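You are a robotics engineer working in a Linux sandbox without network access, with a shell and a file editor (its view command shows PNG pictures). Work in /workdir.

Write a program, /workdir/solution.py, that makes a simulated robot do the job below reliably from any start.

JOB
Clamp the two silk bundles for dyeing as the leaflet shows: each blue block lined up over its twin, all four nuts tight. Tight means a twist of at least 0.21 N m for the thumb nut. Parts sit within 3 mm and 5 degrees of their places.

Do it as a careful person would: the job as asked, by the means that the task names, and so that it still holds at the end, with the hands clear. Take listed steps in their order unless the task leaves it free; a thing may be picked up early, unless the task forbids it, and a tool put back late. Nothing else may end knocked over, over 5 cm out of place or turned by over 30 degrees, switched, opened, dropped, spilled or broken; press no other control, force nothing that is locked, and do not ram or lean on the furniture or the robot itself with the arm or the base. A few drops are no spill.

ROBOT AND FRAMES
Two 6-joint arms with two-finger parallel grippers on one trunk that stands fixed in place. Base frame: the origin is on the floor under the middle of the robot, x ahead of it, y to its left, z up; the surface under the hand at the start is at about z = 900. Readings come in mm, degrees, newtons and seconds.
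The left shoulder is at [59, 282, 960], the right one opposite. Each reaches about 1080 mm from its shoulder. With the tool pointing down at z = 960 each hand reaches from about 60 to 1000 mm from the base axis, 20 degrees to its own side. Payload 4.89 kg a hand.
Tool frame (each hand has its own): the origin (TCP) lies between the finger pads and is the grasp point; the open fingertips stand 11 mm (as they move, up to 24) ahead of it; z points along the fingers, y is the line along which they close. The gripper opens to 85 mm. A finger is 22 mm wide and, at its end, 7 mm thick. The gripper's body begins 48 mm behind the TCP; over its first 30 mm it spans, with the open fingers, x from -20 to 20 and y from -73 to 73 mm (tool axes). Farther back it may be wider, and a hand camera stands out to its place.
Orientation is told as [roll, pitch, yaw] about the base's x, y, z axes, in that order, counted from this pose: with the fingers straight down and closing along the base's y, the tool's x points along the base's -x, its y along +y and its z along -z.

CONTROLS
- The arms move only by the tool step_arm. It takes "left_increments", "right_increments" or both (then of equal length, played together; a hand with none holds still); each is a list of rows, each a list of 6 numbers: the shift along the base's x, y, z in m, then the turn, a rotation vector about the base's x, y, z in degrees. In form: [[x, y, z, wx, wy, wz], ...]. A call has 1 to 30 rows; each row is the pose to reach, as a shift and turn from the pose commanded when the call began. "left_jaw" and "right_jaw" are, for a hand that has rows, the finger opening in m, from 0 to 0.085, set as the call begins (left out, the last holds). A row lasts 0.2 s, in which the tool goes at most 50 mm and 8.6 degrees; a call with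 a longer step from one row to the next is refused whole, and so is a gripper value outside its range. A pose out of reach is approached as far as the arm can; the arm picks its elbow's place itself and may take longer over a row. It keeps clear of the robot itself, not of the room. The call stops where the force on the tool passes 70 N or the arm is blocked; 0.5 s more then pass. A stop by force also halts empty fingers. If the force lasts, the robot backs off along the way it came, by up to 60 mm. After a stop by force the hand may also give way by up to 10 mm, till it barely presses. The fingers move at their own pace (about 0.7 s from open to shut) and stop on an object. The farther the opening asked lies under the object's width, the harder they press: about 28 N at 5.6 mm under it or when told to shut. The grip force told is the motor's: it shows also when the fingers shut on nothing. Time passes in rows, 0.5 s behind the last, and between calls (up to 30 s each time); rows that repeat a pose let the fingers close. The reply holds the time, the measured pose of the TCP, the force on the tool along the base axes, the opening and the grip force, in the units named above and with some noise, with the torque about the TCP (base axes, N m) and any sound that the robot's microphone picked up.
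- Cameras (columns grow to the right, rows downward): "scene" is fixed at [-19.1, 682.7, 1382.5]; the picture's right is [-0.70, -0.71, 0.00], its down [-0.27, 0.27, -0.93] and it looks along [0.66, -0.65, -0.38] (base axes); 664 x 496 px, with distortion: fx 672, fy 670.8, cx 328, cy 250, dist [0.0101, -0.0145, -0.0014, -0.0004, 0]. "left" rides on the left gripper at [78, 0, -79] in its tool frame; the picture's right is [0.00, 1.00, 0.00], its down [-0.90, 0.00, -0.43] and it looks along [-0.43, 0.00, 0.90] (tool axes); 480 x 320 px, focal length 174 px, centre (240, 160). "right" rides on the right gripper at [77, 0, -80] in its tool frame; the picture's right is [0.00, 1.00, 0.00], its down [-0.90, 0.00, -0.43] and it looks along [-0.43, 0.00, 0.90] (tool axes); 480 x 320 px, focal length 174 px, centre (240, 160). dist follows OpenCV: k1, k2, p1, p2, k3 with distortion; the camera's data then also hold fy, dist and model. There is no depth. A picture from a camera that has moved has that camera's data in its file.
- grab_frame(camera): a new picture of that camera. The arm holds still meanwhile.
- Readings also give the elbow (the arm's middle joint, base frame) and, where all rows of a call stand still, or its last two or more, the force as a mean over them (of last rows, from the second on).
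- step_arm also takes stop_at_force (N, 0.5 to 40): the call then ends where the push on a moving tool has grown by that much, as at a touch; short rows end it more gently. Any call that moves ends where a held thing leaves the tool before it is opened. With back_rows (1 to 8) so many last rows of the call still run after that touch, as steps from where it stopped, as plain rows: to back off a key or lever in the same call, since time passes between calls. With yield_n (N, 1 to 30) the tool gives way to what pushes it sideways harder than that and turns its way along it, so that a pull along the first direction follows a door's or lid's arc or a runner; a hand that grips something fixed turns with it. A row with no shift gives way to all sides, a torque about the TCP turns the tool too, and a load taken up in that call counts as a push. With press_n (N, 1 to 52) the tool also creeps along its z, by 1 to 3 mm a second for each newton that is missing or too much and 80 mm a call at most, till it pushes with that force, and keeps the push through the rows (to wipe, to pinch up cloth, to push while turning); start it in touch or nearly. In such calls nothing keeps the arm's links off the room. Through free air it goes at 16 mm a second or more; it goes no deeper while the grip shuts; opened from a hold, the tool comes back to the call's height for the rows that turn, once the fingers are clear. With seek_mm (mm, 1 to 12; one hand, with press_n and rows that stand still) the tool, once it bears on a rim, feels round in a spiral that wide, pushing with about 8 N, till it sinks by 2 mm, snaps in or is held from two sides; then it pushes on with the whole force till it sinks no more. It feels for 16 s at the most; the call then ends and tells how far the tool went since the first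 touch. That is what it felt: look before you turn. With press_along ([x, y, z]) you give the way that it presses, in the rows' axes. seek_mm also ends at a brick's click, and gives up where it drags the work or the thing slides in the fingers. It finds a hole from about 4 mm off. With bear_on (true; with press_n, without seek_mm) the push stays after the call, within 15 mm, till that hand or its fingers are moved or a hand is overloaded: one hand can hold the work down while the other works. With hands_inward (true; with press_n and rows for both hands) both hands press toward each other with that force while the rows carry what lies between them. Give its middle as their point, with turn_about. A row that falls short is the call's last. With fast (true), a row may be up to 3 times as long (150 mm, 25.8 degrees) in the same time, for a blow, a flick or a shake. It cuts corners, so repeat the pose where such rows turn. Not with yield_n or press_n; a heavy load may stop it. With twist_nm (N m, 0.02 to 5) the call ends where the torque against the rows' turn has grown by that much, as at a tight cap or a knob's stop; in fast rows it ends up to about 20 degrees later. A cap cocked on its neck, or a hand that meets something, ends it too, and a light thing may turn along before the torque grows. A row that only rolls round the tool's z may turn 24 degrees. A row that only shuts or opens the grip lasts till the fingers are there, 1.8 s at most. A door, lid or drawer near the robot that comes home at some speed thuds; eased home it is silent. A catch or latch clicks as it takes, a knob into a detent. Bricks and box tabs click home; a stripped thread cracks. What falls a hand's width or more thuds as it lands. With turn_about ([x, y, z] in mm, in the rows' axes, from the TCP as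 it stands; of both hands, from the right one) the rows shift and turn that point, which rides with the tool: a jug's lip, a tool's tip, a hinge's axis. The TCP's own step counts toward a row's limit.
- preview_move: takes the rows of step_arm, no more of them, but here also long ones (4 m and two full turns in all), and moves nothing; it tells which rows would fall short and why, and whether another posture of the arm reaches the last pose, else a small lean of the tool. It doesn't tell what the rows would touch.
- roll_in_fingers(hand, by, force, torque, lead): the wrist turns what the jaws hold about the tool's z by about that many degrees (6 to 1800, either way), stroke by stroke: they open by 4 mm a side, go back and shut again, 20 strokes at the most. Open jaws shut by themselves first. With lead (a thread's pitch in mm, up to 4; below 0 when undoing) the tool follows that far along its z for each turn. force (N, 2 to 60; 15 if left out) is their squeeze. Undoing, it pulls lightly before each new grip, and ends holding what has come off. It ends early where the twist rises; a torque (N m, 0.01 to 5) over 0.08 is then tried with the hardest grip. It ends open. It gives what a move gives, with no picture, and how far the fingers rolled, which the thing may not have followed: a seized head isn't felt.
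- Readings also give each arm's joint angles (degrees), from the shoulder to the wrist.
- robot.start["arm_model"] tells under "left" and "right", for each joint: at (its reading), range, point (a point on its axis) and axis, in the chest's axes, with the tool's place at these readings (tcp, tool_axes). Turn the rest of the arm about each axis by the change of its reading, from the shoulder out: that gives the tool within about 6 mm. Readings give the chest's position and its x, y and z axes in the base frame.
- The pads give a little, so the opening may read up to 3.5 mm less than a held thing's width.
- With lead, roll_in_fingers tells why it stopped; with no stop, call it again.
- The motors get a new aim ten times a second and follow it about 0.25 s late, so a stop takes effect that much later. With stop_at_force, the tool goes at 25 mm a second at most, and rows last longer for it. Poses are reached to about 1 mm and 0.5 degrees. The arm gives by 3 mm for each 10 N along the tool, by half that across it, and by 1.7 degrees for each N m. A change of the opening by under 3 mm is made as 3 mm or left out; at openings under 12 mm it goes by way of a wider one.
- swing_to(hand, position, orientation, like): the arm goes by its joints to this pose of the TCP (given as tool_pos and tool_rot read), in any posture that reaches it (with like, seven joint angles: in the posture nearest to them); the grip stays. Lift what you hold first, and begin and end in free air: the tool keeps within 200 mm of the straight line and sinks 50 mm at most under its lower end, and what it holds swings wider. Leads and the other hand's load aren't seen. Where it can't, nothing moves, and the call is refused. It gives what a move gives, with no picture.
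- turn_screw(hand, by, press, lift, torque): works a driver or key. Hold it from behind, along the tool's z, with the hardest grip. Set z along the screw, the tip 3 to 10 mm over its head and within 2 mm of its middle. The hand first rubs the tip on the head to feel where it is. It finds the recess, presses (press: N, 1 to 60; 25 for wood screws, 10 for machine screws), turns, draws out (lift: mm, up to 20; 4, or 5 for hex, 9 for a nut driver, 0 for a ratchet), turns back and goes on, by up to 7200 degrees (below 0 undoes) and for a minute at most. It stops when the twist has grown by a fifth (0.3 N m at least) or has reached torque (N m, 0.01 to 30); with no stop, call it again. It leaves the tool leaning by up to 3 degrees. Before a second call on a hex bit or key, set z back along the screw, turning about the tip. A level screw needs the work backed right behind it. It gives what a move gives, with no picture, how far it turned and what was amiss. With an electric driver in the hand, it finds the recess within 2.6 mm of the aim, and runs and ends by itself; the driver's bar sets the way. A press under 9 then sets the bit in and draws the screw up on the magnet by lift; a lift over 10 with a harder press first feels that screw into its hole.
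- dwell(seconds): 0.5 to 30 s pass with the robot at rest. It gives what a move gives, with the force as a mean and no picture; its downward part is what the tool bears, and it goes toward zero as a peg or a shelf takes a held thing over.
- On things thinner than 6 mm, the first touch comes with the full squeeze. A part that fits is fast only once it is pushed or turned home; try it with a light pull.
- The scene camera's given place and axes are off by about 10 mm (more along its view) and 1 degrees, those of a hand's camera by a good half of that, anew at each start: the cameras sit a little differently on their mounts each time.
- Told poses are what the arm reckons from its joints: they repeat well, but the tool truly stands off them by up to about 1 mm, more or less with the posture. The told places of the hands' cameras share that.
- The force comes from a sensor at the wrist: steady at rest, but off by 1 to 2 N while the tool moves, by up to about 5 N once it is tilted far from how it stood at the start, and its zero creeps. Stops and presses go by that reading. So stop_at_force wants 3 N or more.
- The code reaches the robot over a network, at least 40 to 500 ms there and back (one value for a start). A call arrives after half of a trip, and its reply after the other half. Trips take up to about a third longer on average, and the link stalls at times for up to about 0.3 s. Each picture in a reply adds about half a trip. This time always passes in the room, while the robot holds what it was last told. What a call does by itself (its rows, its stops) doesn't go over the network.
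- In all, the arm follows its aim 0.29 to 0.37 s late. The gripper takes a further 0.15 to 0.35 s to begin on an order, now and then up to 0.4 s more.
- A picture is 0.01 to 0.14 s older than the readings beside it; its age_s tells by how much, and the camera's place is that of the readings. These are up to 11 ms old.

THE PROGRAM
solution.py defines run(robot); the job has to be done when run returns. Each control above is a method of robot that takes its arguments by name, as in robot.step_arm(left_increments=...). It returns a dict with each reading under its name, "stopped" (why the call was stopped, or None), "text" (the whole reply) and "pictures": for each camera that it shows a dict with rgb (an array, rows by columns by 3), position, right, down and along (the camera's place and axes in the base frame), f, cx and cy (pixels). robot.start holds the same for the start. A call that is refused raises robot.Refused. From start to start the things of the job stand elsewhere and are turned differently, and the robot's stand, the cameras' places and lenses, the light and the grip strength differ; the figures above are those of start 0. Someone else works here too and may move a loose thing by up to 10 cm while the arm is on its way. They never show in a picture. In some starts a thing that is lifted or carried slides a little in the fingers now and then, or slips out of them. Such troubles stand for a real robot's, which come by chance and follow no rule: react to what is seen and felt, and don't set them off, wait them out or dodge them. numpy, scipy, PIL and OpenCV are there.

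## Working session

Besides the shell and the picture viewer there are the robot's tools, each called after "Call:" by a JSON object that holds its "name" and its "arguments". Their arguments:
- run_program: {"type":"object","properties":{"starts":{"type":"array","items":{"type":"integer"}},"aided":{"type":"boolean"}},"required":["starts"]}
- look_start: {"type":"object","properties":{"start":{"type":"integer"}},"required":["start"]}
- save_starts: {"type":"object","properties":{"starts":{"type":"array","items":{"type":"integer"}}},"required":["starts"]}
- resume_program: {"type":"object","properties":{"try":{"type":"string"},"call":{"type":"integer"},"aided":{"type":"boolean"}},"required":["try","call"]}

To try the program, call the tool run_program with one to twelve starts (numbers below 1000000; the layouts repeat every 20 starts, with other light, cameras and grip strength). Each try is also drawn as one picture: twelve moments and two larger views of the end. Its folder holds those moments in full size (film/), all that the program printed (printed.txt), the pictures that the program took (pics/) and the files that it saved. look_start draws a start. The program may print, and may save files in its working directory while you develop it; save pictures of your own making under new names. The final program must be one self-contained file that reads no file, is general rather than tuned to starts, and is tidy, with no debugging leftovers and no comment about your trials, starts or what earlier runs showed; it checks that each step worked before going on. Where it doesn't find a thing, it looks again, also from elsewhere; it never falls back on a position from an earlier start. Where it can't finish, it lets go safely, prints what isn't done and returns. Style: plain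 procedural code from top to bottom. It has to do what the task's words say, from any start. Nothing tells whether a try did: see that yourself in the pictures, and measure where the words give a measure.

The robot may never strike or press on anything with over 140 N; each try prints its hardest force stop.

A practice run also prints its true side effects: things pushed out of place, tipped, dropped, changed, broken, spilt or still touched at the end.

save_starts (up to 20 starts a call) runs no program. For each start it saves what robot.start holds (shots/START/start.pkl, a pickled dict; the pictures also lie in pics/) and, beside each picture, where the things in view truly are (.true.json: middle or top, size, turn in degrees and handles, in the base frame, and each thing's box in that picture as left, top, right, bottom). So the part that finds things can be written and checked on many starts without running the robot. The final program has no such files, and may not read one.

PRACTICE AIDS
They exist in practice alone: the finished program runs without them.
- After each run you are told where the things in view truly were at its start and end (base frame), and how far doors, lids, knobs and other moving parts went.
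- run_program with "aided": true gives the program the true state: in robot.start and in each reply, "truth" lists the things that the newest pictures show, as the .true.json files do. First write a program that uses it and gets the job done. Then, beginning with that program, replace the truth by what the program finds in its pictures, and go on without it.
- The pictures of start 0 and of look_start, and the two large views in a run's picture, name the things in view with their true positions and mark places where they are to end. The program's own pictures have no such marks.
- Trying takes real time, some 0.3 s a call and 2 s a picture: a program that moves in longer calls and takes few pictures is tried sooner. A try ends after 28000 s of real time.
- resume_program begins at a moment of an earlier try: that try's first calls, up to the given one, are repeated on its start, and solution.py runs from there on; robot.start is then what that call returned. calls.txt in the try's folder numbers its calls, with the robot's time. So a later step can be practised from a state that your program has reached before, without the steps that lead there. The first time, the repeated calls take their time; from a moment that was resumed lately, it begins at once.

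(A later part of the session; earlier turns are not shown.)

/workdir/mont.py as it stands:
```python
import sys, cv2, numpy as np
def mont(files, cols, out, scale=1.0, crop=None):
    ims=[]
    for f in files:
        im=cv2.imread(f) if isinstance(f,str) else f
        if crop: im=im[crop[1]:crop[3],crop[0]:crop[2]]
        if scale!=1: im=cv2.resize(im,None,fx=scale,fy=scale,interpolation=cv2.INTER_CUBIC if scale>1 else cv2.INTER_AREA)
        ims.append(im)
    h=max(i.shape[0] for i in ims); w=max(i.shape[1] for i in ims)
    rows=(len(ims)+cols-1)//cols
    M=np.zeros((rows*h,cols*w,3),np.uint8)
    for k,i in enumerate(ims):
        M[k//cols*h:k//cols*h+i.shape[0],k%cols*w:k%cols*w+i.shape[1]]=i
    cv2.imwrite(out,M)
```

View /workdir/v/a.png

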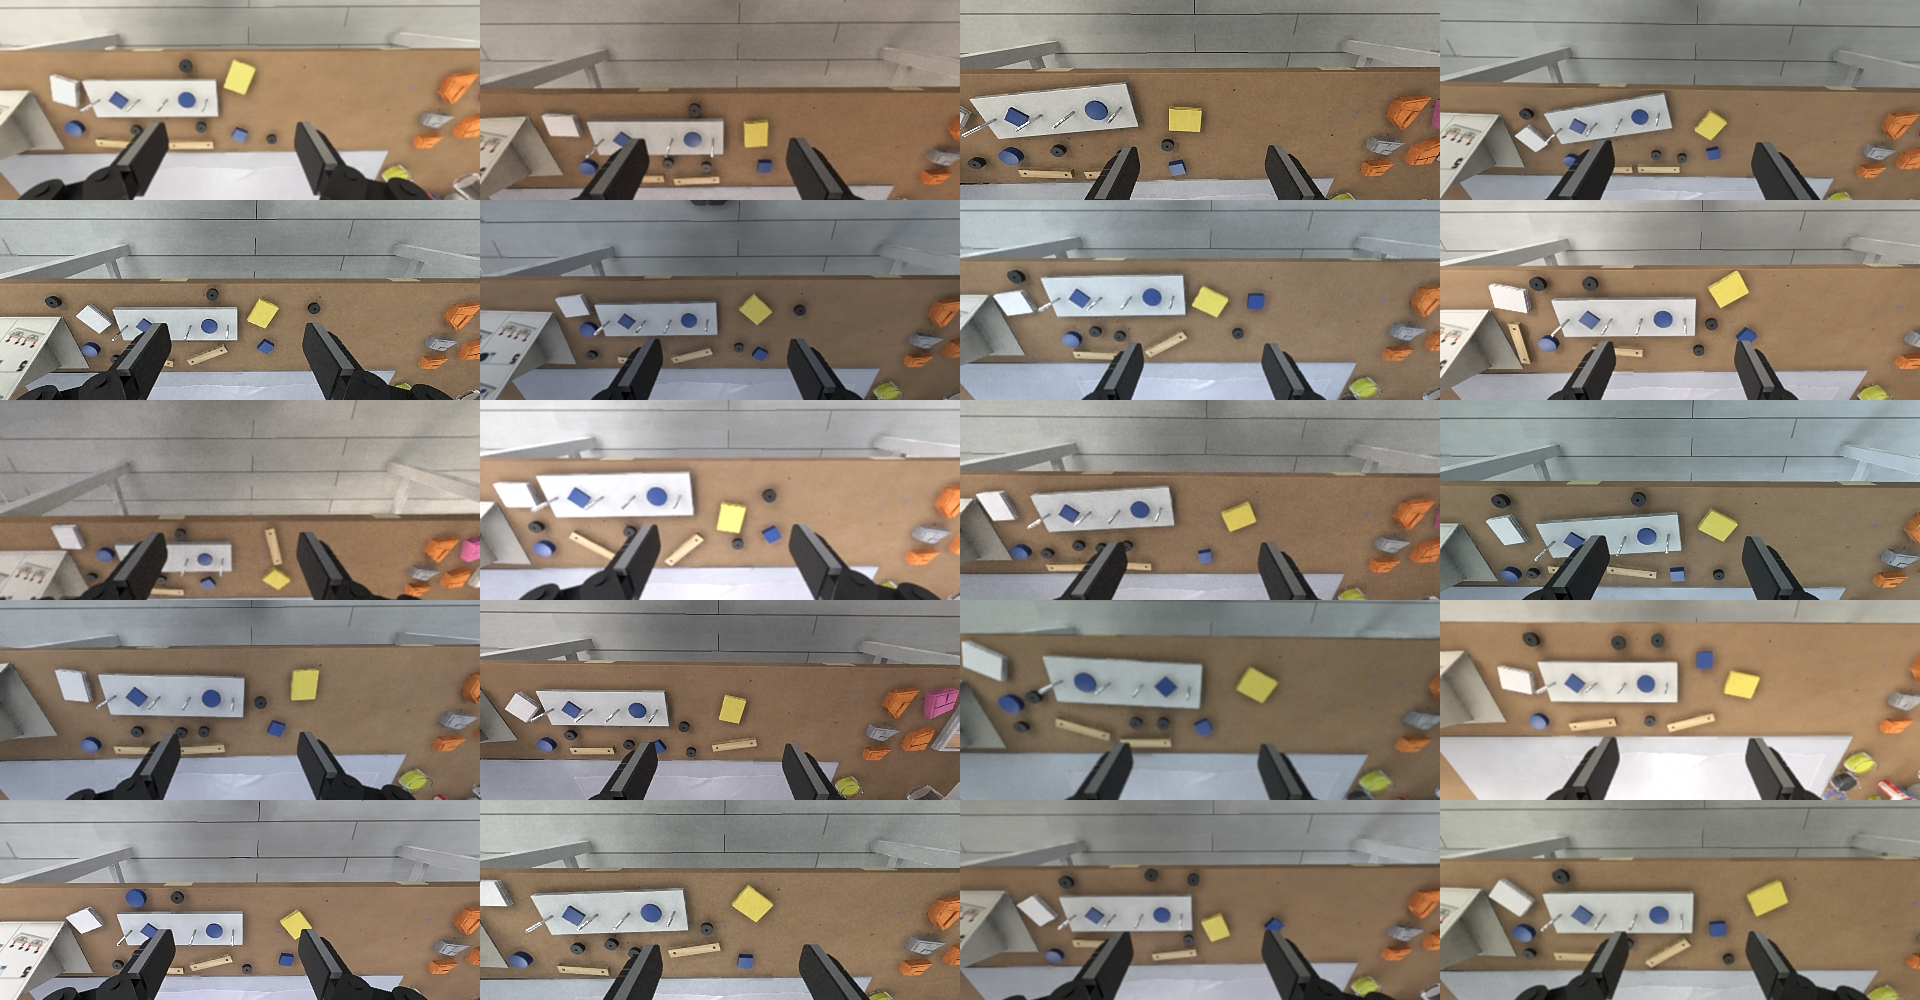

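View /workdir/v/b.png

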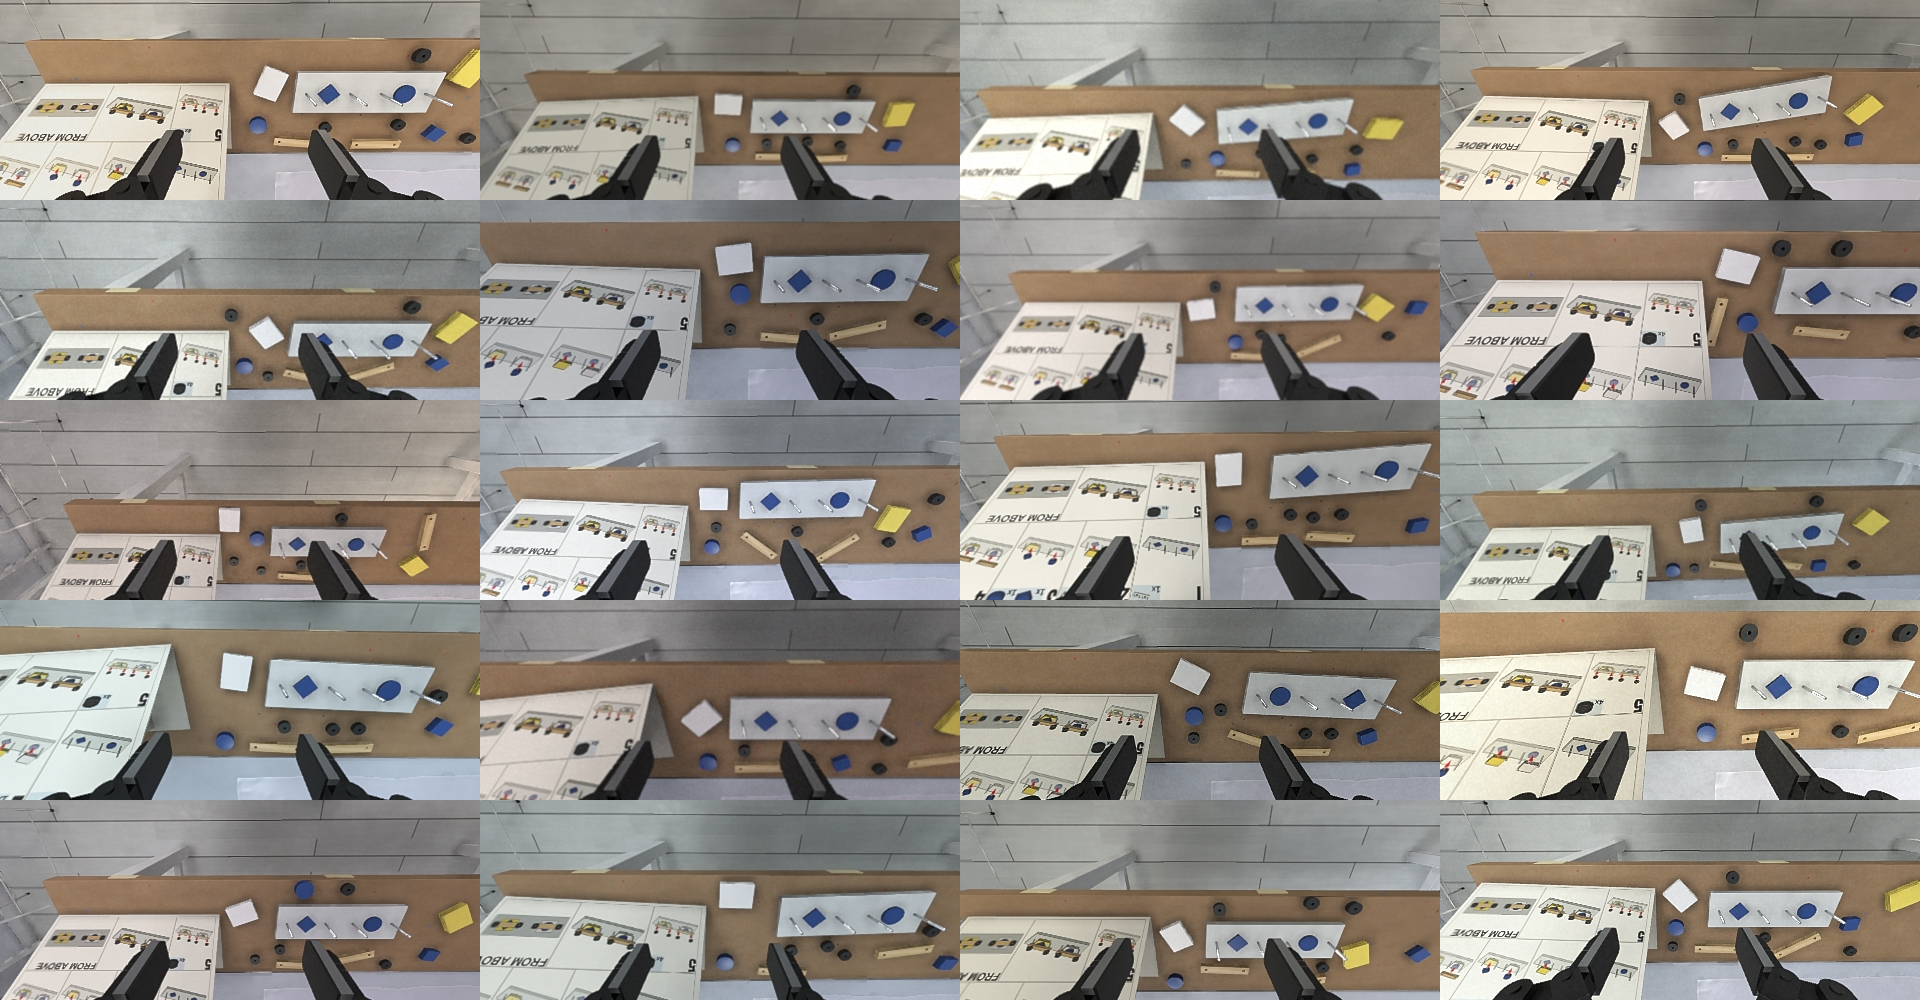

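```bash
cd /workdir; cat > lib0.py <<'E'
import numpy as np, cv2, pickle
from scipy.spatial.transform import Rotation as Rot
S={}; CMD={}
def pose(h):
    r=S['r']; return np.array(r[h+'_tool_pos'],float), Rot.from_euler('xyz',r[h+'_tool_rot'],degrees=True)
def init(robot):
    S['r']=robot.start
    for h in('left','right'): CMD[h]=pose(h)
def note(r,h=None,tag=''):
    S['r']=r
    if h:
        print(tag,r['time'],r[h+'_tool_pos'],r[h+'_tool_rot'],'F',r[h+'_wrist_force'],'T',r[h+'_torque'],'w',r[h+'_width'],r[h+'_gripper_force'],r['stopped'])
        for l in r['text'].split('\n'):
            if not l.startswith(('time','left_','right_','chest','left joints','right joints')): print('     |',l)
    return r
def go(robot,h,p,rpy=(0,0,0),jaw=None,step=40,hold=1,**kw):
    p0,R0=CMD[h]; R1=Rot.from_euler('xyz',rpy,degrees=True)
    p=np.array(p,float)
    d=p-p0; w=(R1*R0.inv()).as_rotvec(degrees=True)
    n=int(max(1,np.ceil(np.linalg.norm(d)/step),np.ceil(np.linalg.norm(w)/8)))
    rows=[list(np.r_[d*k/n/1000,w*k/n]) for k in range(1,n+1)]
    rows+= [rows[-1]]*hold
    a={h+'_increments':rows}
    if jaw is not None: a[h+'_jaw']=jaw/1000
    r=note(robot.step_arm(**a,**kw),h,'go %s %s'%(np.round(p,1),kw or ''))
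    CMD[h]=pose(h) if (r['stopped'] or 'press_n' in kw) else (p,R1)
    return r
def snap(robot,h,name):
    r=robot.grab_frame(camera=h)
    pic=r['pictures'][h]
    pickle.dump((pic,{k:v for k,v in S['r'].items() if k!='pictures'},r.get('truth')),open(name+'.pkl','wb'))
    cv2.imwrite(name+'.png',pic['rgb'][:,:,::-1])
    return r
E
cat lib0.py > solution.py; cat >> solution.py <<'E'
def run(robot):
    init(robot)
    go(robot,'right',[400,-400,1250])
    L='left'
    go(robot,L,[620,400,960])
    for w in (85,70,56,44,30,0):
        go(robot,L,[620,400,935],jaw=w,hold=4)
        snap(robot,L,f'jaw{w}')
        go(robot,L,[620,400,905],step=2,stop_at_force=4)
        note(robot.dwell(seconds=0.5),L,'dwell')
    go(robot,L,[620,400,1030])
    go(robot,L,[640,70,1030],(0,0,90))
    for p,z in (((640,70),960),((605,155),960),((605,-15),960),((605,105),1010)):
        go(robot,L,[*p,1030],(0,0,90))
        go(robot,L,[*p,z],(0,0,90))
        go(robot,L,[*p,z-30],(0,0,90),step=2,stop_at_force=4)
        note(robot.dwell(seconds=0.5),L,'dwell')
        go(robot,L,[*p,1030],(0,0,90))
    k=0
    for yaw in (90,0,-90,-150):
        for (dx,z,pit) in ((0,1020,0),(40,1080,20)):
          for y in (155,-15):
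            c,s=np.cos(np.radians(yaw)),np.sin(np.radians(yaw))
            go(robot,L,[605+dx*c,y+dx*s,z],(0,pit,yaw),jaw=85,hold=2)
            snap(robot,L,f'c{k:02d}'); k+=1
E
```

```text
(no output)
```

Call:
{"name": "run_program", "arguments": {"starts": [0], "aided": true}}

```text
start 0: the program ran to its end; ended at 131 s after 80 calls; force stops 0; side effects: none; picture: runs/004_start0/film.png
truly, at the start (base frame, mm): dye clamp base middle [605.0, 70.0, 936.0], turned -90.0 degrees; white silk bundle middle [583.0, -147.0, 907.0], turned -20.0 degrees; round resist block middle [694.0, -171.0, 907.0], turned -180.0 degrees; clamp bar middle [755.0, 145.0, 906.0], turned -90.0 degrees; yellow silk bundle middle [551.0, 287.0, 907.0], turned 159.0 degrees; square resist block middle [721.0, 285.0, 907.0], turned -161.0 degrees; clamp bar middle [750.0, -63.0, 906.0], turned -95.0 degrees; thumb nut middle [734.0, 378.0, 908.0], turned 92.0 degrees; thumb nut middle [520.0, 162.0, 908.0], turned -93.0 degrees; thumb nut middle [692.0, 180.0, 908.0], turned 97.0 degrees; thumb nut middle [700.0, -1.0, 908.0], turned -179.0 degrees; dyeing leaflet middle [679.0, -450.0, 1033.0], turned -90.0 degrees
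truly, at the end (base frame, mm): dye clamp base middle [605.0, 70.0, 936.0], turned -90.0 degrees; white silk bundle middle [583.0, -147.0, 907.0], turned -20.0 degrees; round resist block middle [694.0, -171.0, 907.0], turned -180.0 degrees; clamp bar middle [755.0, 145.0, 906.0], turned -90.0 degrees; yellow silk bundle middle [551.0, 287.0, 907.0], turned 159.0 degrees; square resist block middle [721.0, 285.0, 907.0], turned -161.0 degrees; clamp bar middle [750.0, -63.0, 906.0], turned -95.0 degrees; thumb nut middle [734.0, 378.0, 908.0], turned 92.0 degrees; thumb nut middle [520.0, 162.0, 908.0], turned -93.0 degrees; thumb nut middle [692.0, 180.0, 908.0], turned 97.0 degrees; thumb nut middle [700.0, -1.0, 908.0], turned -179.0 degrees; dyeing leaflet middle [679.0, -450.0, 1033.0], turned -90.0 degrees
 line, as far along as the tool got
     | stopped in row 9 (left hand): the force on the tool changed by as much as was asked; the commanded pose now lies on the row's line, as far along as the tool got
dwell 83.4 [605.2, 105.6, 997.2] [-0.1, 0.0, 89.8] F [0.0, 0.1, 0.4] T [0.0, -0.01, 0.0] w 0.0 20.1 None
go [ 605.  105. 1030.]  84.7 [604.9, 104.9, 1030.0] [-0.1, 0.0, 90.3] F [-0.5, 0.1, -0.4] T [0.0, -0.06, -0.02] w 0.0 19.9 None
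go [ 605.  155. 1020.]  86.4 [604.9, 155.1, 1019.9] [0.0, 0.3, 90.3] F [0.1, -0.1, -0.1] T [0.01, 0.0, -0.01] w 85.1 0.0 None
go [ 605.  -15. 1020.]  89.1 [605.2, -15.2, 1019.3] [0.0, 0.3, 90.3] F [0.3, 0.4, -0.3] T [-0.03, 0.04, -0.01] w 85.1 0.0 None
go [ 605.  195. 1080.]  92.0 [604.6, 194.8, 1080.2] [0.1, 20.2, 90.2] F [0.4, -0.6, -0.7] T [0.09, 0.05, -0.05] w 85.1 0.0 None
go [ 605.   25. 1080.]  94.8 [604.6, 24.7, 1079.8] [0.1, 20.2, 90.2] F [0.4, -0.4, -0.2] T [0.07, 0.03, -0.05] w 85.1 0.1 None
go [ 605.  155. 1020.]  98.9 [604.8, 155.0, 1020.0] [0.2, 0.0, 0.4] F [-0.1, -0.1, -0.3] T [0.04, -0.04, 0.01] w 85.1 0.0 None
go [ 605.  -15. 1020.]  101.6 [604.6, -15.6, 1019.4] [0.2, 0.1, 0.4] F [0.4, 0.4, -0.2] T [-0.03, 0.05, 0.0] w 85.1 0.1 None
go [ 645.  155. 1080.]  104.3 [645.1, 155.1, 1080.0] [0.2, 20.0, 0.4] F [-0.6, 0.2, -0.4] T [0.0, -0.09, -0.01] w 85.1 0.1 None
go [ 645.  -15. 1080.]  107.0 [644.9, -15.2, 1079.4] [0.1, 20.2, 0.3] F [-0.2, 0.5, -0.5] T [-0.06, -0.02, 0.0] w 85.1 0.1 None
go [ 605.  155. 1020.]  111.1 [605.4, 154.9, 1019.7] [0.1, 0.1, -89.7] F [0.0, -0.2, 0.0] T [0.04, -0.02, -0.01] w 85.1 0.0 None
go [ 605.  -15. 1020.]  113.8 [604.7, -15.0, 1020.1] [0.1, 0.1, -89.7] F [-0.3, 0.2, -0.3] T [-0.02, -0.04, 0.01] w 85.1 0.0 None
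go [ 605.  115. 1080.]  116.3 [605.0, 115.0, 1079.6] [0.2, 20.1, -89.6] F [-0.8, 0.2, 0.1] T [-0.03, -0.11, -0.01] w 85.1 0.1 None
go [ 605.  -55. 1080.]  119.0 [605.2, -54.9, 1079.2] [0.2, 20.1, -89.6] F [-0.7, 1.0, -0.3] T [-0.13, -0.09, 0.0] w 85.1 0.0 None
go [ 605.  155. 1020.]  122.4 [605.0, 154.6, 1020.1] [0.0, 0.4, -149.6] F [-0.6, 0.0, -0.2] T [0.01, -0.11, 0.0] w 85.1 0.0 None
go [ 605.  -15. 1020.]  125.1 [604.6, -15.0, 1019.7] [0.0, 0.3, -149.6] F [-0.2, 0.5, -0.3] T [-0.05, -0.04, 0.0] w 85.1 0.1 None
go [ 570.4  135.  1080. ]  127.8 [570.5, 135.3, 1079.8] [0.4, 20.1, -149.7] F [-0.9, 0.2, 0.1] T [-0.01, -0.12, -0.01] w 85.1 0.1 None
go [ 570.4  -35.  1080. ]  130.5 [570.2, -35.1, 1079.8] [0.3, 20.2, -149.7] F [-0.6, 0.0, 0.2] T [0.01, -0.06, 0.02] w 85.1 0.1 None
```

```bash
cd /workdir; cat runs/004_start0/printed.txt | cut -c1-220 | head -64
```

```text
go [ 400. -400. 1250.]  2.2 [399.8, -400.0, 1250.1] [0.0, -0.1, 0.0] F [-0.1, 0.4, 0.5] T [-0.06, -0.02, 0.0] w 85.1 0.1 None
go [620. 400. 960.]  4.9 [619.2, 399.9, 959.9] [0.0, -0.1, -0.1] F [-0.3, -0.1, -0.1] T [0.02, -0.04, 0.0] w 85.1 0.0 None
go [620. 400. 935.]  6.8 [619.8, 400.6, 935.0] [0.0, -0.1, -0.1] F [-0.2, 0.2, 0.3] T [0.0, -0.03, 0.01] w 85.1 0.0 None
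go [620. 400. 905.] {'stop_at_force': 4} 10.9 [619.7, 400.5, 911.1] [0.0, -0.1, -0.1] F [0.3, 0.0, 0.7] T [-0.01, 0.03, 0.03] w 85.1 0.6 stopped in row 14 (left hand): the force on the tool changed by as much as was aske
     | stopped in row 14 (left hand): the force on the tool changed by as much as was asked; the commanded pose now lies on the row's line, as far along as the tool got
dwell 12.2 [619.7, 400.5, 911.1] [0.0, -0.1, -0.1] F [0.3, 0.2, 0.3] T [-0.01, 0.04, 0.02] w 85.1 0.1 None
go [620. 400. 935.]  14.1 [620.1, 399.2, 935.0] [0.0, -0.1, -0.1] F [-0.1, 0.1, -0.3] T [-0.01, -0.02, -0.02] w 70.4 0.1 None
go [620. 400. 905.] {'stop_at_force': 4} 17.6 [619.7, 399.3, 916.6] [0.0, -0.1, -0.1] F [0.1, 0.2, 1.2] T [0.0, 0.0, 0.0] w 70.4 0.2 stopped in row 12 (left hand): the force on the tool changed by as much as was asked; t
     | stopped in row 12 (left hand): the force on the tool changed by as much as was asked; the commanded pose now lies on the row's line, as far along as the tool got
dwell 18.8 [619.8, 399.3, 916.6] [0.0, -0.1, -0.1] F [-0.1, 0.1, 0.7] T [0.02, -0.02, 0.01] w 70.4 0.0 None
go [620. 400. 935.]  20.8 [620.6, 399.9, 934.9] [0.0, -0.1, -0.1] F [0.2, 0.1, -0.5] T [-0.01, 0.03, -0.02] w 56.3 0.1 None
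go [620. 400. 905.] {'stop_at_force': 4} 23.9 [620.7, 400.0, 919.9] [0.0, -0.1, -0.1] F [-0.3, 0.4, 0.6] T [-0.03, -0.05, 0.03] w 56.3 0.1 stopped in row 10 (left hand): the force on the tool changed by as much as was as
     | stopped in row 10 (left hand): the force on the tool changed by as much as was asked; the commanded pose now lies on the row's line, as far along as the tool got
dwell 25.1 [620.7, 400.0, 919.9] [0.0, -0.1, -0.1] F [-0.1, 0.3, 0.3] T [-0.03, -0.02, 0.01] w 56.3 0.0 None
go [620. 400. 935.]  27.1 [620.0, 400.4, 934.7] [0.1, 0.5, 0.3] F [0.0, -0.2, -0.4] T [0.05, 0.0, 0.0] w 44.5 0.1 None
go [620. 400. 905.] {'stop_at_force': 4} 30.0 [619.8, 400.3, 922.2] [0.1, 0.5, 0.3] F [-0.2, 0.0, 1.1] T [0.01, -0.01, 0.01] w 44.5 0.1 stopped in row 9 (left hand): the force on the tool changed by as much as was asked;
     | stopped in row 9 (left hand): the force on the tool changed by as much as was asked; the commanded pose now lies on the row's line, as far along as the tool got
dwell 31.3 [619.8, 400.3, 922.2] [0.1, 0.5, 0.3] F [-0.1, -0.1, 0.2] T [0.02, -0.01, 0.03] w 44.5 0.0 None
go [620. 400. 935.]  33.2 [619.5, 400.1, 935.6] [0.0, -0.3, 0.0] F [-0.4, 0.2, -0.2] T [-0.01, -0.06, -0.02] w 30.4 0.0 None
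go [620. 400. 905.] {'stop_at_force': 4} 36.1 [620.3, 399.7, 923.5] [0.0, -0.2, 0.0] F [-0.1, -0.1, 0.7] T [0.03, -0.04, 0.0] w 30.4 0.1 stopped in row 9 (left hand): the force on the tool changed by as much as was asked
     | stopped in row 9 (left hand): the force on the tool changed by as much as was asked; the commanded pose now lies on the row's line, as far along as the tool got
dwell 37.3 [620.3, 399.7, 923.6] [0.0, -0.3, 0.0] F [-0.2, -0.2, 0.2] T [0.05, -0.04, 0.02] w 30.4 0.2 None
go [620. 400. 935.]  39.2 [619.5, 400.4, 935.0] [0.0, -0.3, 0.0] F [0.4, 0.5, -0.1] T [-0.06, 0.05, -0.02] w 0.0 19.7 None
go [620. 400. 905.] {'stop_at_force': 4} 42.0 [619.8, 400.5, 923.8] [0.0, -0.2, 0.0] F [-0.2, -0.3, 0.6] T [0.06, -0.04, 0.01] w 0.0 19.9 stopped in row 8 (left hand): the force on the tool changed by as much as was aske
     | stopped in row 8 (left hand): the force on the tool changed by as much as was asked; the commanded pose now lies on the row's line, as far along as the tool got
dwell 43.3 [619.8, 400.5, 923.9] [0.0, -0.3, 0.0] F [-0.4, -0.1, 0.6] T [0.04, -0.06, 0.01] w 0.0 19.8 None
go [ 620.  400. 1030.]  45.0 [619.8, 400.2, 1030.4] [0.0, 0.4, 0.0] F [-0.2, 0.1, -0.5] T [-0.01, -0.02, -0.02] w 0.0 20.3 None
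go [ 640.   70. 1030.]  48.5 [639.8, 69.4, 1029.7] [-0.1, 0.0, 89.9] F [-0.4, 0.0, 0.2] T [0.01, -0.07, 0.0] w 0.0 19.8 None
go [ 640.   70. 1030.]  49.8 [639.8, 69.6, 1029.8] [-0.1, 0.0, 89.8] F [-0.5, 0.0, 0.2] T [0.0, -0.08, 0.0] w 0.0 19.6 None
go [640.  70. 960.]  51.3 [639.7, 69.7, 960.2] [-0.1, 0.0, 89.8] F [0.1, 0.2, 0.5] T [-0.01, 0.02, 0.0] w 0.0 20.2 None
go [640.  70. 930.] {'stop_at_force': 4} 54.8 [639.9, 69.6, 939.1] [-0.1, 0.0, 89.8] F [-0.3, -0.2, 1.5] T [0.05, -0.05, 0.02] w 0.0 17.8 stopped in row 14 (left hand): the force on the tool changed by as much as was ask
     | stopped in row 14 (left hand): the force on the tool changed by as much as was asked; the commanded pose now lies on the row's line, as far along as the tool got
dwell 56.1 [639.8, 69.6, 939.2] [-0.1, 0.0, 89.8] F [-0.3, 0.0, 0.2] T [0.0, -0.03, 0.01] w 0.0 19.6 None
go [ 640.   70. 1030.]  57.8 [640.5, 70.1, 1030.3] [-0.1, 0.0, 89.8] F [-0.4, 0.0, -0.5] T [0.02, -0.05, -0.01] w 0.0 20.0 None
go [ 605.  155. 1030.]  59.5 [604.9, 154.9, 1029.8] [-0.1, 0.1, 90.3] F [0.0, -0.6, -0.3] T [0.1, -0.01, -0.01] w 0.0 19.8 None
go [605. 155. 960.]  61.0 [605.2, 154.8, 959.8] [-0.1, 0.0, 90.3] F [0.0, 0.0, 0.2] T [0.0, 0.01, 0.0] w 0.0 19.8 None
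go [605. 155. 930.] {'stop_at_force': 4} 63.9 [605.0, 154.8, 944.8] [-0.1, 0.0, 90.3] F [0.3, 0.3, 0.3] T [-0.04, 0.01, 0.01] w 0.0 17.8 stopped in row 11 (left hand): the force on the tool changed by as much as was aske
     | stopped in row 11 (left hand): the force on the tool changed by as much as was asked; the commanded pose now lies on the row's line, as far along as the tool got
dwell 65.2 [604.9, 154.7, 944.9] [-0.1, 0.0, 90.3] F [0.2, -0.2, -0.6] T [0.02, 0.02, 0.02] w 0.0 19.9 None
go [ 605.  155. 1030.]  66.9 [604.7, 154.7, 1030.5] [-0.1, 0.0, 89.8] F [-0.3, 0.3, -0.1] T [-0.02, -0.07, -0.01] w 0.0 19.9 None
go [ 605.  -15. 1030.]  69.0 [604.7, -14.9, 1030.0] [0.0, 0.0, 89.8] F [-0.3, 0.2, 0.3] T [-0.02, -0.03, -0.02] w 0.0 20.5 None
go [605. -15. 960.]  70.5 [604.7, -15.0, 960.1] [0.0, 0.0, 89.8] F [0.0, -0.3, 0.4] T [0.06, -0.01, 0.0] w 0.0 20.3 None
go [605. -15. 930.] {'stop_at_force': 4} 73.5 [604.7, -15.2, 945.0] [0.0, 0.0, 89.8] F [-0.2, 0.3, 0.6] T [-0.02, -0.02, 0.0] w 0.0 17.9 stopped in row 11 (left hand): the force on the tool changed by as much as was aske
     | stopped in row 11 (left hand): the force on the tool changed by as much as was asked; the commanded pose now lies on the row's line, as far along as the tool got
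dwell 74.8 [604.6, -15.2, 945.1] [0.0, 0.0, 89.8] F [-0.1, 0.2, 0.3] T [-0.02, -0.01, 0.0] w 0.0 20.1 None
go [ 605.  -15. 1030.]  76.5 [605.4, -14.2, 1029.5] [0.0, 0.0, 89.8] F [-0.6, -0.1, -0.5] T [0.01, -0.08, -0.02] w 0.0 20.1 None
go [ 605.  105. 1030.]  78.2 [604.9, 105.6, 1029.8] [-0.1, 0.1, 89.8] F [-0.1, -0.2, -0.3] T [0.04, -0.02, -0.01] w 0.0 19.7 None
go [ 605.  105. 1010.]  79.5 [605.1, 105.7, 1010.0] [0.0, 0.0, 89.8] F [-0.2, 0.6, 0.1] T [-0.07, -0.05, 0.01] w 0.0 20.1 None
go [605. 105. 980.] {'stop_at_force': 4} 82.1 [605.2, 105.6, 997.2] [0.0, 0.0, 89.8] F [-0.1, 0.0, 0.9] T [0.02, -0.01, 0.0] w 0.0 18.1 stopped in row 9 (left hand): the force on the tool changed by as much as was asked;
     | stopped in row 9 (left hand): the force on the tool changed by as much as was asked; the commanded pose now lies on the row's line, as far along as the tool got
dwell 83.4 [605.2, 105.6, 997.2] [-0.1, 0.0, 89.8] F [0.0, 0.1, 0.4] T [0.0, -0.01, 0.0] w 0.0 20.1 None
go [ 605.  105. 1030.]  84.7 [604.9, 104.9, 1030.0] [-0.1, 0.0, 90.3] F [-0.5, 0.1, -0.4] T [0.0, -0.06, -0.02] w 0.0 19.9 None
go [ 605.  155. 1020.]  86.4 [604.9, 155.1, 1019.9] [0.0, 0.3, 90.3] F [0.1, -0.1, -0.1] T [0.01, 0.0, -0.01] w 85.1 0.0 None
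go [ 605.  -15. 1020.]  89.1 [605.2, -15.2, 1019.3] [0.0, 0.3, 90.3] F [0.3, 0.4, -0.3] T [-0.03, 0.04, -0.01] w 85.1 0.0 None
go [ 605.  195. 1080.]  92.0 [604.6, 194.8, 1080.2] [0.1, 20.2, 90.2] F [0.4, -0.6, -0.7] T [0.09, 0.05, -0.05] w 85.1 0.0 None
go [ 605.   25. 1080.]  94.8 [604.6, 24.7, 1079.8] [0.1, 20.2, 90.2] F [0.4, -0.4, -0.2] T [0.07, 0.03, -0.05] w 85.1 0.1 None
go [ 605.  155. 1020.]  98.9 [604.8, 155.0, 1020.0] [0.2, 0.0, 0.4] F [-0.1, -0.1, -0.3] T [0.04, -0.04, 0.01] w 85.1 0.0 None
go [ 605.  -15. 1020.]  101.6 [604.6, -15.6, 1019.4] [0.2, 0.1, 0.4] F [0.4, 0.4, -0.2] T [-0.03, 0.05, 0.0] w 85.1 0.1 None
go [ 645.  155. 1080.]  104.3 [645.1, 155.1, 1080.0] [0.2, 20.0, 0.4] F [-0.6, 0.2, -0.4] T [0.0, -0.09, -0.01] w 85.1 0.1 None
go [ 645.  -15. 1080.]  107.0 [644.9, -15.2, 1079.4] [0.1, 20.2, 0.3] F [-0.2, 0.5, -0.5] T [-0.06, -0.02, 0.0] w 85.1 0.1 None
go [ 605.  155. 1020.]  111.1 [605.4, 154.9, 1019.7] [0.1, 0.1, -89.7] F [0.0, -0.2, 0.0] T [0.04, -0.02, -0.01] w 85.1 0.0 None
go [ 605.  -15. 1020.]  113.8 [604.7, -15.0, 1020.1] [0.1, 0.1, -89.7] F [-0.3, 0.2, -0.3] T [-0.02, -0.04, 0.01] w 85.1 0.0 None
go [ 605.  115. 1080.]  116.3 [605.0, 115.0, 1079.6] [0.2, 20.1, -89.6] F [-0.8, 0.2, 0.1] T [-0.03, -0.11, -0.01] w 85.1 0.1 None
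go [ 605.  -55. 1080.]  119.0 [605.2, -54.9, 1079.2] [0.2, 20.1, -89.6] F [-0.7, 1.0, -0.3] T [-0.13, -0.09, 0.0] w 85.1 0.0 None
```

```bash
cd /workdir; sed -i "s/,r\['stopped'\])$/,'STOP' if r['stopped'] else '')/" lib0.py; cat lib0.py > solution.py; cat >> solution.py <<'E'
def tip(w): return np.interp(w,[0,12,30,44,56,70,85],[23.9,24.2,23.5,22.2,19.9,16.6,11.1])
def fine(robot,h,p,rpy):
    go(robot,h,p,rpy)
    for k in range(2):
        e=np.array(p)-pose(h)[0]
        if np.abs(e[:2]).max()<0.15: break
        go(robot,h,CMD[h][0]+e*[1,1,0],rpy)
def pick(robot,h,xy,yaw,w,name):
    z=900+3+tip(w)
    go(robot,h,[*xy,1030],(0,0,yaw),jaw=min(85,w+20))
    go(robot,h,[*xy,z+25],(0,0,yaw))
    snap(robot,h,name+'_pre')
    go(robot,h,[*xy,z],(0,0,yaw),step=5,stop_at_force=6)
    go(robot,h,[*xy,z],(0,0,yaw),jaw=w-6,hold=4)
    go(robot,h,[*xy,1030],(0,0,yaw))
    snap(robot,h,name+'_held')
    return z-900
def place(robot,h,xy,yaw,w,z,name):
    go(robot,h,[*xy,1030],(0,0,yaw))
    fine(robot,h,[*xy,z+12],(0,0,yaw))
    snap(robot,h,name+'_over')
    go(robot,h,CMD[h][0]-[0,0,16],(0,0,yaw),step=2,stop_at_force=4)
    go(robot,h,CMD[h][0],(0,0,yaw),jaw=w+14,hold=3)
    go(robot,h,[*xy,1030],(0,0,yaw))
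    r=snap(robot,h,name+'_done')
    print([(t['name'],t['centre'],t['yaw'],t['tilt']) for t in r['truth'] if t['centre'][2]>910 and t['centre'][2]<1000])
def run(robot):
    init(robot)
    go(robot,'right',[400,-400,1250])
    L='left'
    g=pick(robot,L,(583,-147),-20,56,'white'); place(robot,L,(605,155),-90,56,921+g,'white')
    g=pick(robot,L,(694,-171),-90,44,'round'); place(robot,L,(605,155),-90,44,935+g,'round')
    g=pick(robot,L,(755,145),-90,24,'bar')
    go(robot,L,[605,155,1030],(0,0,-90))
    fine(robot,L,[605,155,973+g+5],(0,0,-90))
    snap(robot,L,'bar_over')
    go(robot,L,CMD[L][0]-[0,0,32],(0,0,-90),step=2,stop_at_force=5)
    snap(robot,L,'bar_down')
    go(robot,L,CMD[L][0],(0,0,-90),jaw=40,hold=3)
    go(robot,L,[605,155,1030],(0,0,-90))
    r=snap(robot,L,'bar_done')
    print([(t['name'],t['centre'],t['yaw'],t['tilt']) for t in r['truth'] if t['centre'][2]>910 and t['centre'][2]<1000])
    g=pick(robot,L,(734,378),0,29,'nut')
    go(robot,L,[605,205,1030],(0,0,0))
    fine(robot,L,[605,205,973+g+5],(0,0,0))
    snap(robot,L,'nut_over')
    go(robot,L,CMD[L][0]-[0,0,20],(0,0,0),step=2,stop_at_force=5)
    r=snap(robot,L,'nut_down')
    print([(t['name'],t['centre'],t['yaw'],t['tilt']) for t in r['truth'] if t['centre'][2]>910 and t['centre'][2]<1000])
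E
```

```text
(no output)
```

Call:
{"name": "run_program", "arguments": {"starts": [0], "aided": true}}

```text
start 0: the program ran to its end; ended at 97 s after 60 calls; force stops 0; side effects: clamp nut0 is still touched; picture: runs/005_start0/film.png
truly, at the start (base frame, mm): dye clamp base middle [605.0, 70.0, 936.0], turned -90.0 degrees; white silk bundle middle [583.0, -147.0, 907.0], turned -20.0 degrees; round resist block middle [694.0, -171.0, 907.0], turned -180.0 degrees; clamp bar middle [755.0, 145.0, 906.0], turned -90.0 degrees; yellow silk bundle middle [551.0, 287.0, 907.0], turned 159.0 degrees; square resist block middle [721.0, 285.0, 907.0], turned -161.0 degrees; clamp bar middle [750.0, -63.0, 906.0], turned -95.0 degrees; thumb nut middle [734.0, 378.0, 908.0], turned 92.0 degrees; thumb nut middle [520.0, 162.0, 908.0], turned -93.0 degrees; thumb nut middle [692.0, 180.0, 908.0], turned 97.0 degrees; thumb nut middle [700.0, -1.0, 908.0], turned -179.0 degrees; dyeing leaflet middle [679.0, -450.0, 1033.0], turned -90.0 degrees
truly, at the end (base frame, mm): dye clamp base middle [605.0, 70.0, 936.0], turned -90.0 degrees; white silk bundle middle [605.0, 154.0, 928.0], turned -90.0 degrees; round resist block middle [605.0, 155.0, 942.0], turned -180.0 degrees; clamp bar middle [604.0, 155.0, 956.0], turned -90.0 degrees; yellow silk bundle middle [551.0, 287.0, 907.0], turned 159.0 degrees; square resist block middle [721.0, 285.0, 907.0], turned -161.0 degrees; clamp bar middle [750.0, -63.0, 906.0], turned -95.0 degrees; thumb nut middle [605.0, 205.0, 976.0], turned 92.0 degrees; thumb nut middle [520.0, 162.0, 908.0], turned -93.0 degrees; thumb nut middle [692.0, 180.0, 908.0], turned 97.0 degrees;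 thumb nut middle [700.0, -1.0, 908.0], turned -179.0 degrees; dyeing leaflet middle [679.0, -450.0, 1033.0], turned -90.0 degrees
, -0.01] w 24.0 26.4 
go [604.6 155.4 972.7] {'stop_at_force': 5} 70.9 [604.4, 155.2, 976.2] [0.2, 0.0, -90.1] F [0.4, -0.1, 1.3] T [0.02, 0.01, 0.01] w 24.0 26.9 STOP
     | stopped in row 17 (left hand): the force on the tool changed by as much as was asked; the commanded pose now lies on the row's line, as far along as the tool got
go [604.4 155.2 976.2]  73.0 [604.3, 155.2, 976.3] [0.2, 0.0, -90.1] F [0.1, 0.0, 0.1] T [0.01, 0.01, 0.0] w 40.0 0.1 
go [ 605.  155. 1030.]  74.5 [604.6, 155.1, 1029.9] [0.2, 0.0, -90.1] F [-0.2, -0.1, -0.4] T [0.04, -0.03, -0.02] w 40.0 0.0 
[('dye clamp base', [605.0, 70.0, 936.0], -90.0, 0), ('white silk bundle', [605.0, 154.0, 928.0], -90.0, 0), ('round resist block', [605.0, 155.0, 942.0], -180.0, 0), ('clamp bar', [604.0, 155.0, 956.0], -90.0, 0)]
go [ 734.  378. 1030.]  78.4 [734.3, 377.7, 1030.1] [-0.2, 0.1, -0.1] F [0.1, -0.7, -0.2] T [0.11, 0.01, 0.0] w 48.6 0.1 
go [734.  378.  951.5]  79.9 [733.8, 378.1, 950.8] [0.1, 0.1, -0.2] F [-0.4, -0.2, 0.4] T [0.05, -0.06, 0.01] w 48.6 0.0 
go [734.  378.  926.5] {'stop_at_force': 6} 82.4 [734.3, 378.2, 926.2] [0.1, 0.0, -0.2] F [-0.1, -0.1, -0.4] T [0.01, -0.01, 0.01] w 48.6 0.1 
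go [734.  378.  926.5]  84.9 [734.3, 378.2, 926.3] [0.1, 0.0, -0.2] F [0.0, 0.0, -0.2] T [0.0, 0.01, 0.01] w 30.1 27.4 
go [ 734.  378. 1030.]  86.7 [734.1, 378.1, 1030.0] [0.1, 0.1, -0.2] F [-0.3, 0.3, -0.9] T [-0.02, -0.06, -0.03] w 30.1 27.1 
go [ 605.  205. 1030.]  89.4 [605.1, 205.2, 1029.6] [0.1, 0.0, -0.2] F [0.3, 0.3, -0.4] T [-0.01, 0.05, -0.02] w 30.1 27.0 
go [ 605.   205.  1004.5]  90.7 [605.2, 205.1, 1004.5] [0.1, 0.0, -0.2] F [0.4, 0.0, 0.3] T [0.03, 0.05, 0.01] w 30.1 27.4 
go [ 604.8  204.9 1004.5]  92.0 [605.3, 205.2, 1004.5] [0.1, 0.0, -0.2] F [0.4, 0.2, 0.4] T [0.01, 0.04, 0.01] w 30.1 26.9 
go [ 604.5  204.7 1004.5]  93.3 [605.3, 205.2, 1004.5] [0.1, 0.0, -0.2] F [0.3, 0.1, 0.3] T [0.02, 0.04, 0.0] w 30.1 26.7 
go [604.5 204.7 984.5] {'stop_at_force': 5} 96.2 [604.8, 204.8, 993.9] [0.0, 0.0, -0.1] F [0.3, 0.6, 0.3] T [-0.1, -0.04, 0.01] w 30.1 27.3 STOP
     | stopped in row 8 (left hand): the force on the tool changed by as much as was asked; the commanded pose now lies on the row's line, as far along as the tool got
[('dye clamp base', [605.0, 70.0, 936.0], -90.0, 0), ('white silk bundle', [605.0, 154.0, 928.0], -90.0, 0), ('round resist block', [605.0, 155.0, 942.0], -180.0, 0), ('clamp bar', [604.0, 155.0, 956.0], -90.0, 0), ('thumb nut', [605.0, 205.0, 976.0], 92.0, 0)]
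```

```bash
cd /workdir; cut -c1-170 runs/005_start0/printed.txt | grep -v '|' | head -42; python3 -c "
from mont import *
d='runs/005_start0/'
mont([d+n+'.png' for n in 'white_pre white_held white_over white_done round_pre round_held round_over round_done bar_pre bar_over bar_down bar_done nut_pre nut_held nut_over nut_down'.split()],4,'v/a.png',1)
"
```

```text
go [ 400. -400. 1250.]  2.2 [399.8, -400.0, 1250.1] [0.0, -0.1, 0.0] F [-0.1, 0.4, 0.5] T [-0.06, -0.02, 0.0] w 85.1 0.1 
go [ 583. -147. 1030.]  5.9 [582.6, -147.1, 1029.3] [0.2, 0.1, -20.1] F [0.1, 0.7, -0.3] T [-0.07, 0.02, 0.0] w 76.5 0.1 
go [ 583.  -147.   947.9]  7.6 [583.3, -147.1, 947.7] [0.2, 0.1, -20.1] F [0.3, 0.2, 0.6] T [-0.02, 0.04, 0.01] w 76.5 0.0 
go [ 583.  -147.   922.9] {'stop_at_force': 6} 10.2 [582.8, -146.4, 923.2] [0.2, 0.1, -20.1] F [0.0, 0.2, 0.0] T [-0.02, -0.03, 0.01] w 76.5 0.1 
go [ 583.  -147.   922.9]  13.1 [582.8, -146.4, 923.4] [0.2, 0.1, -20.1] F [-0.1, 0.0, 0.1] T [-0.02, -0.03, 0.01] w 56.0 27.1 
go [ 583. -147. 1030.]  14.8 [583.1, -146.8, 1030.2] [0.2, 0.1, -20.1] F [0.0, 0.1, -0.4] T [0.0, -0.02, -0.01] w 56.0 27.0 
go [ 605.  155. 1030.]  18.1 [605.1, 155.0, 1029.9] [0.0, -0.1, -90.2] F [0.1, -0.3, -0.5] T [0.06, -0.02, 0.01] w 56.0 27.1 
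go [605.  155.  955.9]  19.6 [604.9, 155.0, 956.0] [0.0, -0.1, -90.1] F [0.0, 0.1, 0.2] T [0.0, -0.01, 0.03] w 56.0 26.5 
go [605.  155.  939.9] {'stop_at_force': 4} 22.5 [605.1, 154.8, 944.3] [0.0, -0.1, -90.1] F [-0.3, -0.1, 0.8] T [0.0, -0.05, 0.01] w 56.0 27.1 STOP
go [605.1 154.8 944.3]  24.2 [605.1, 154.8, 944.3] [0.0, -0.1, -90.1] F [-0.2, 0.1, 0.1] T [0.0, -0.04, 0.01] w 70.1 0.0 
go [ 605.  155. 1030.]  26.0 [605.3, 154.8, 1030.0] [0.0, -0.1, -90.1] F [0.1, 0.0, -1.0] T [0.02, 0.01, -0.03] w 70.1 0.1 
[('dye clamp base', [605.0, 70.0, 936.0], -90.0, 0), ('white silk bundle', [605.0, 154.0, 928.0], -90.0, 0)]
go [ 694. -171. 1030.]  29.5 [693.5, -170.7, 1029.5] [0.2, 0.0, -90.1] F [-0.4, 0.0, -0.3] T [0.03, -0.04, 0.01] w 64.0 0.0 
go [ 694.  -171.   950.2]  31.0 [693.8, -170.1, 950.1] [0.1, 0.0, -90.1] F [0.0, -0.1, 0.0] T [0.02, -0.01, 0.02] w 64.0 0.0 
go [ 694.  -171.   925.2] {'stop_at_force': 6} 33.5 [694.3, -170.7, 925.6] [0.2, 0.0, -90.1] F [0.0, 0.3, 0.2] T [-0.04, -0.01, 0.02] w 64.0 0.0 
go [ 694.  -171.   925.2]  36.1 [694.3, -170.7, 925.8] [0.2, 0.0, -90.1] F [0.6, 0.1, 2.5] T [-0.01, 0.01, 0.02] w 43.5 20.5 
go [ 694. -171. 1030.]  37.8 [693.1, -170.7, 1030.0] [0.2, -0.1, -90.1] F [-0.2, 0.1, -0.7] T [0.01, -0.04, -0.01] w 43.5 21.4 
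go [ 605.  155. 1030.]  41.2 [604.7, 155.3, 1029.9] [0.2, 0.0, -90.1] F [-0.1, -0.5, -0.2] T [0.08, -0.02, 0.01] w 43.5 21.1 
go [605.  155.  972.2]  42.8 [605.0, 155.0, 972.0] [0.2, 0.0, -90.1] F [-0.5, 0.1, 0.0] T [0.0, -0.06, 0.02] w 43.5 20.4 
go [605.  155.  956.2] {'stop_at_force': 4} 45.7 [605.4, 154.9, 960.5] [0.2, 0.0, -90.1] F [-0.1, 0.1, 0.5] T [0.01, -0.05, 0.01] w 43.5 21.2 STOP
go [605.4 154.9 960.5]  47.4 [605.3, 154.9, 960.5] [0.2, 0.0, -90.1] F [-0.1, 0.2, 0.2] T [-0.01, -0.01, 0.0] w 58.2 0.0 
go [ 605.  155. 1030.]  49.0 [605.2, 154.9, 1029.8] [0.2, 0.0, -90.1] F [-0.3, 0.0, -0.8] T [0.0, -0.05, -0.01] w 58.2 0.1 
[('dye clamp base', [605.0, 70.0, 936.0], -90.0, 0), ('white silk bundle', [605.0, 154.0, 928.0], -90.0, 0), ('round resist block', [605.0, 155.0, 942.0], -180.0, 0)]
go [ 755.  145. 1030.]  51.3 [755.1, 145.3, 1029.7] [0.1, 0.0, -90.1] F [-0.2, 0.1, 0.0] T [-0.01, -0.02, 0.0] w 44.5 0.1 
go [755.  145.  951.7]  52.8 [755.5, 144.9, 951.5] [0.2, 0.0, -90.1] F [-0.1, -0.1, 0.3] T [0.04, -0.02, 0.0] w 44.5 0.1 
go [755.  145.  926.7] {'stop_at_force': 6} 55.3 [755.4, 144.9, 926.6] [0.2, 0.0, -90.1] F [-0.3, 0.0, 0.5] T [0.02, -0.04, 0.02] w 44.5 0.1 
go [755.  145.  926.7]  58.2 [755.4, 144.9, 926.5] [0.2, 0.0, -90.1] F [-0.7, 0.1, 0.3] T [0.03, -0.09, 0.02] w 24.0 27.1 
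go [ 755.  145. 1030.]  60.0 [755.0, 144.7, 1029.7] [0.2, 0.0, -90.1] F [0.3, 0.2, -1.1] T [-0.02, 0.04, -0.02] w 24.0 26.1 
go [ 605.  155. 1030.]  62.3 [604.9, 155.2, 1030.0] [0.2, 0.0, -90.1] F [0.5, 0.0, -0.1] T [0.04, 0.06, -0.01] w 24.0 27.3 
go [ 605.   155.  1004.7]  63.6 [604.8, 154.4, 1004.2] [0.2, 0.0, -90.1] F [0.0, 0.3, -0.2] T [-0.02, -0.02, 0.0] w 24.0 27.1 
go [ 605.2  155.6 1004.7]  64.9 [605.6, 155.2, 1004.3] [0.2, 0.0, -90.1] F [0.2, 0.1, 0.0] T [0.0, 0.03, 0.0] w 24.0 26.7 
go [ 604.6  155.4 1004.7]  66.2 [605.6, 155.2, 1004.3] [0.2, 0.0, -90.1] F [0.0, -0.1, -0.1] T [0.02, -0.01, -0.01] w 24.0 26.4 
go [604.6 155.4 972.7] {'stop_at_force': 5} 70.9 [604.4, 155.2, 976.2] [0.2, 0.0, -90.1] F [0.4, -0.1, 1.3] T [0.02, 0.01, 0.01] w 24.0 26.9 STOP
go [604.4 155.2 976.2]  73.0 [604.3, 155.2, 976.3] [0.2, 0.0, -90.1] F [0.1, 0.0, 0.1] T [0.01, 0.01, 0.0] w 40.0 0.1 
go [ 605.  155. 1030.]  74.5 [604.6, 155.1, 1029.9] [0.2, 0.0, -90.1] F [-0.2, -0.1, -0.4] T [0.04, -0.03, -0.02] w 40.0 0.0 
[('dye clamp base', [605.0, 70.0, 936.0], -90.0, 0), ('white silk bundle', [605.0, 154.0, 928.0], -90.0, 0), ('round resist block', [605.0, 155.0, 942.0], -180.0, 0), ('c
go [ 734.  378. 1030.]  78.4 [734.3, 377.7, 1030.1] [-0.2, 0.1, -0.1] F [0.1, -0.7, -0.2] T [0.11, 0.01, 0.0] w 48.6 0.1 
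go [734.  378.  951.5]  79.9 [733.8, 378.1, 950.8] [0.1, 0.1, -0.2] F [-0.4, -0.2, 0.4] T [0.05, -0.06, 0.01] w 48.6 0.0 
go [734.  378.  926.5] {'stop_at_force': 6} 82.4 [734.3, 378.2, 926.2] [0.1, 0.0, -0.2] F [-0.1, -0.1, -0.4] T [0.01, -0.01, 0.01] w 48.6 0.1 
go [734.  378.  926.5]  84.9 [734.3, 378.2, 926.3] [0.1, 0.0, -0.2] F [0.0, 0.0, -0.2] T [0.0, 0.01, 0.01] w 30.1 27.4 
go [ 734.  378. 1030.]  86.7 [734.1, 378.1, 1030.0] [0.1, 0.1, -0.2] F [-0.3, 0.3, -0.9] T [-0.02, -0.06, -0.03] w 30.1 27.1 
go [ 605.  205. 1030.]  89.4 [605.1, 205.2, 1029.6] [0.1, 0.0, -0.2] F [0.3, 0.3, -0.4] T [-0.01, 0.05, -0.02] w 30.1 27.0 
```

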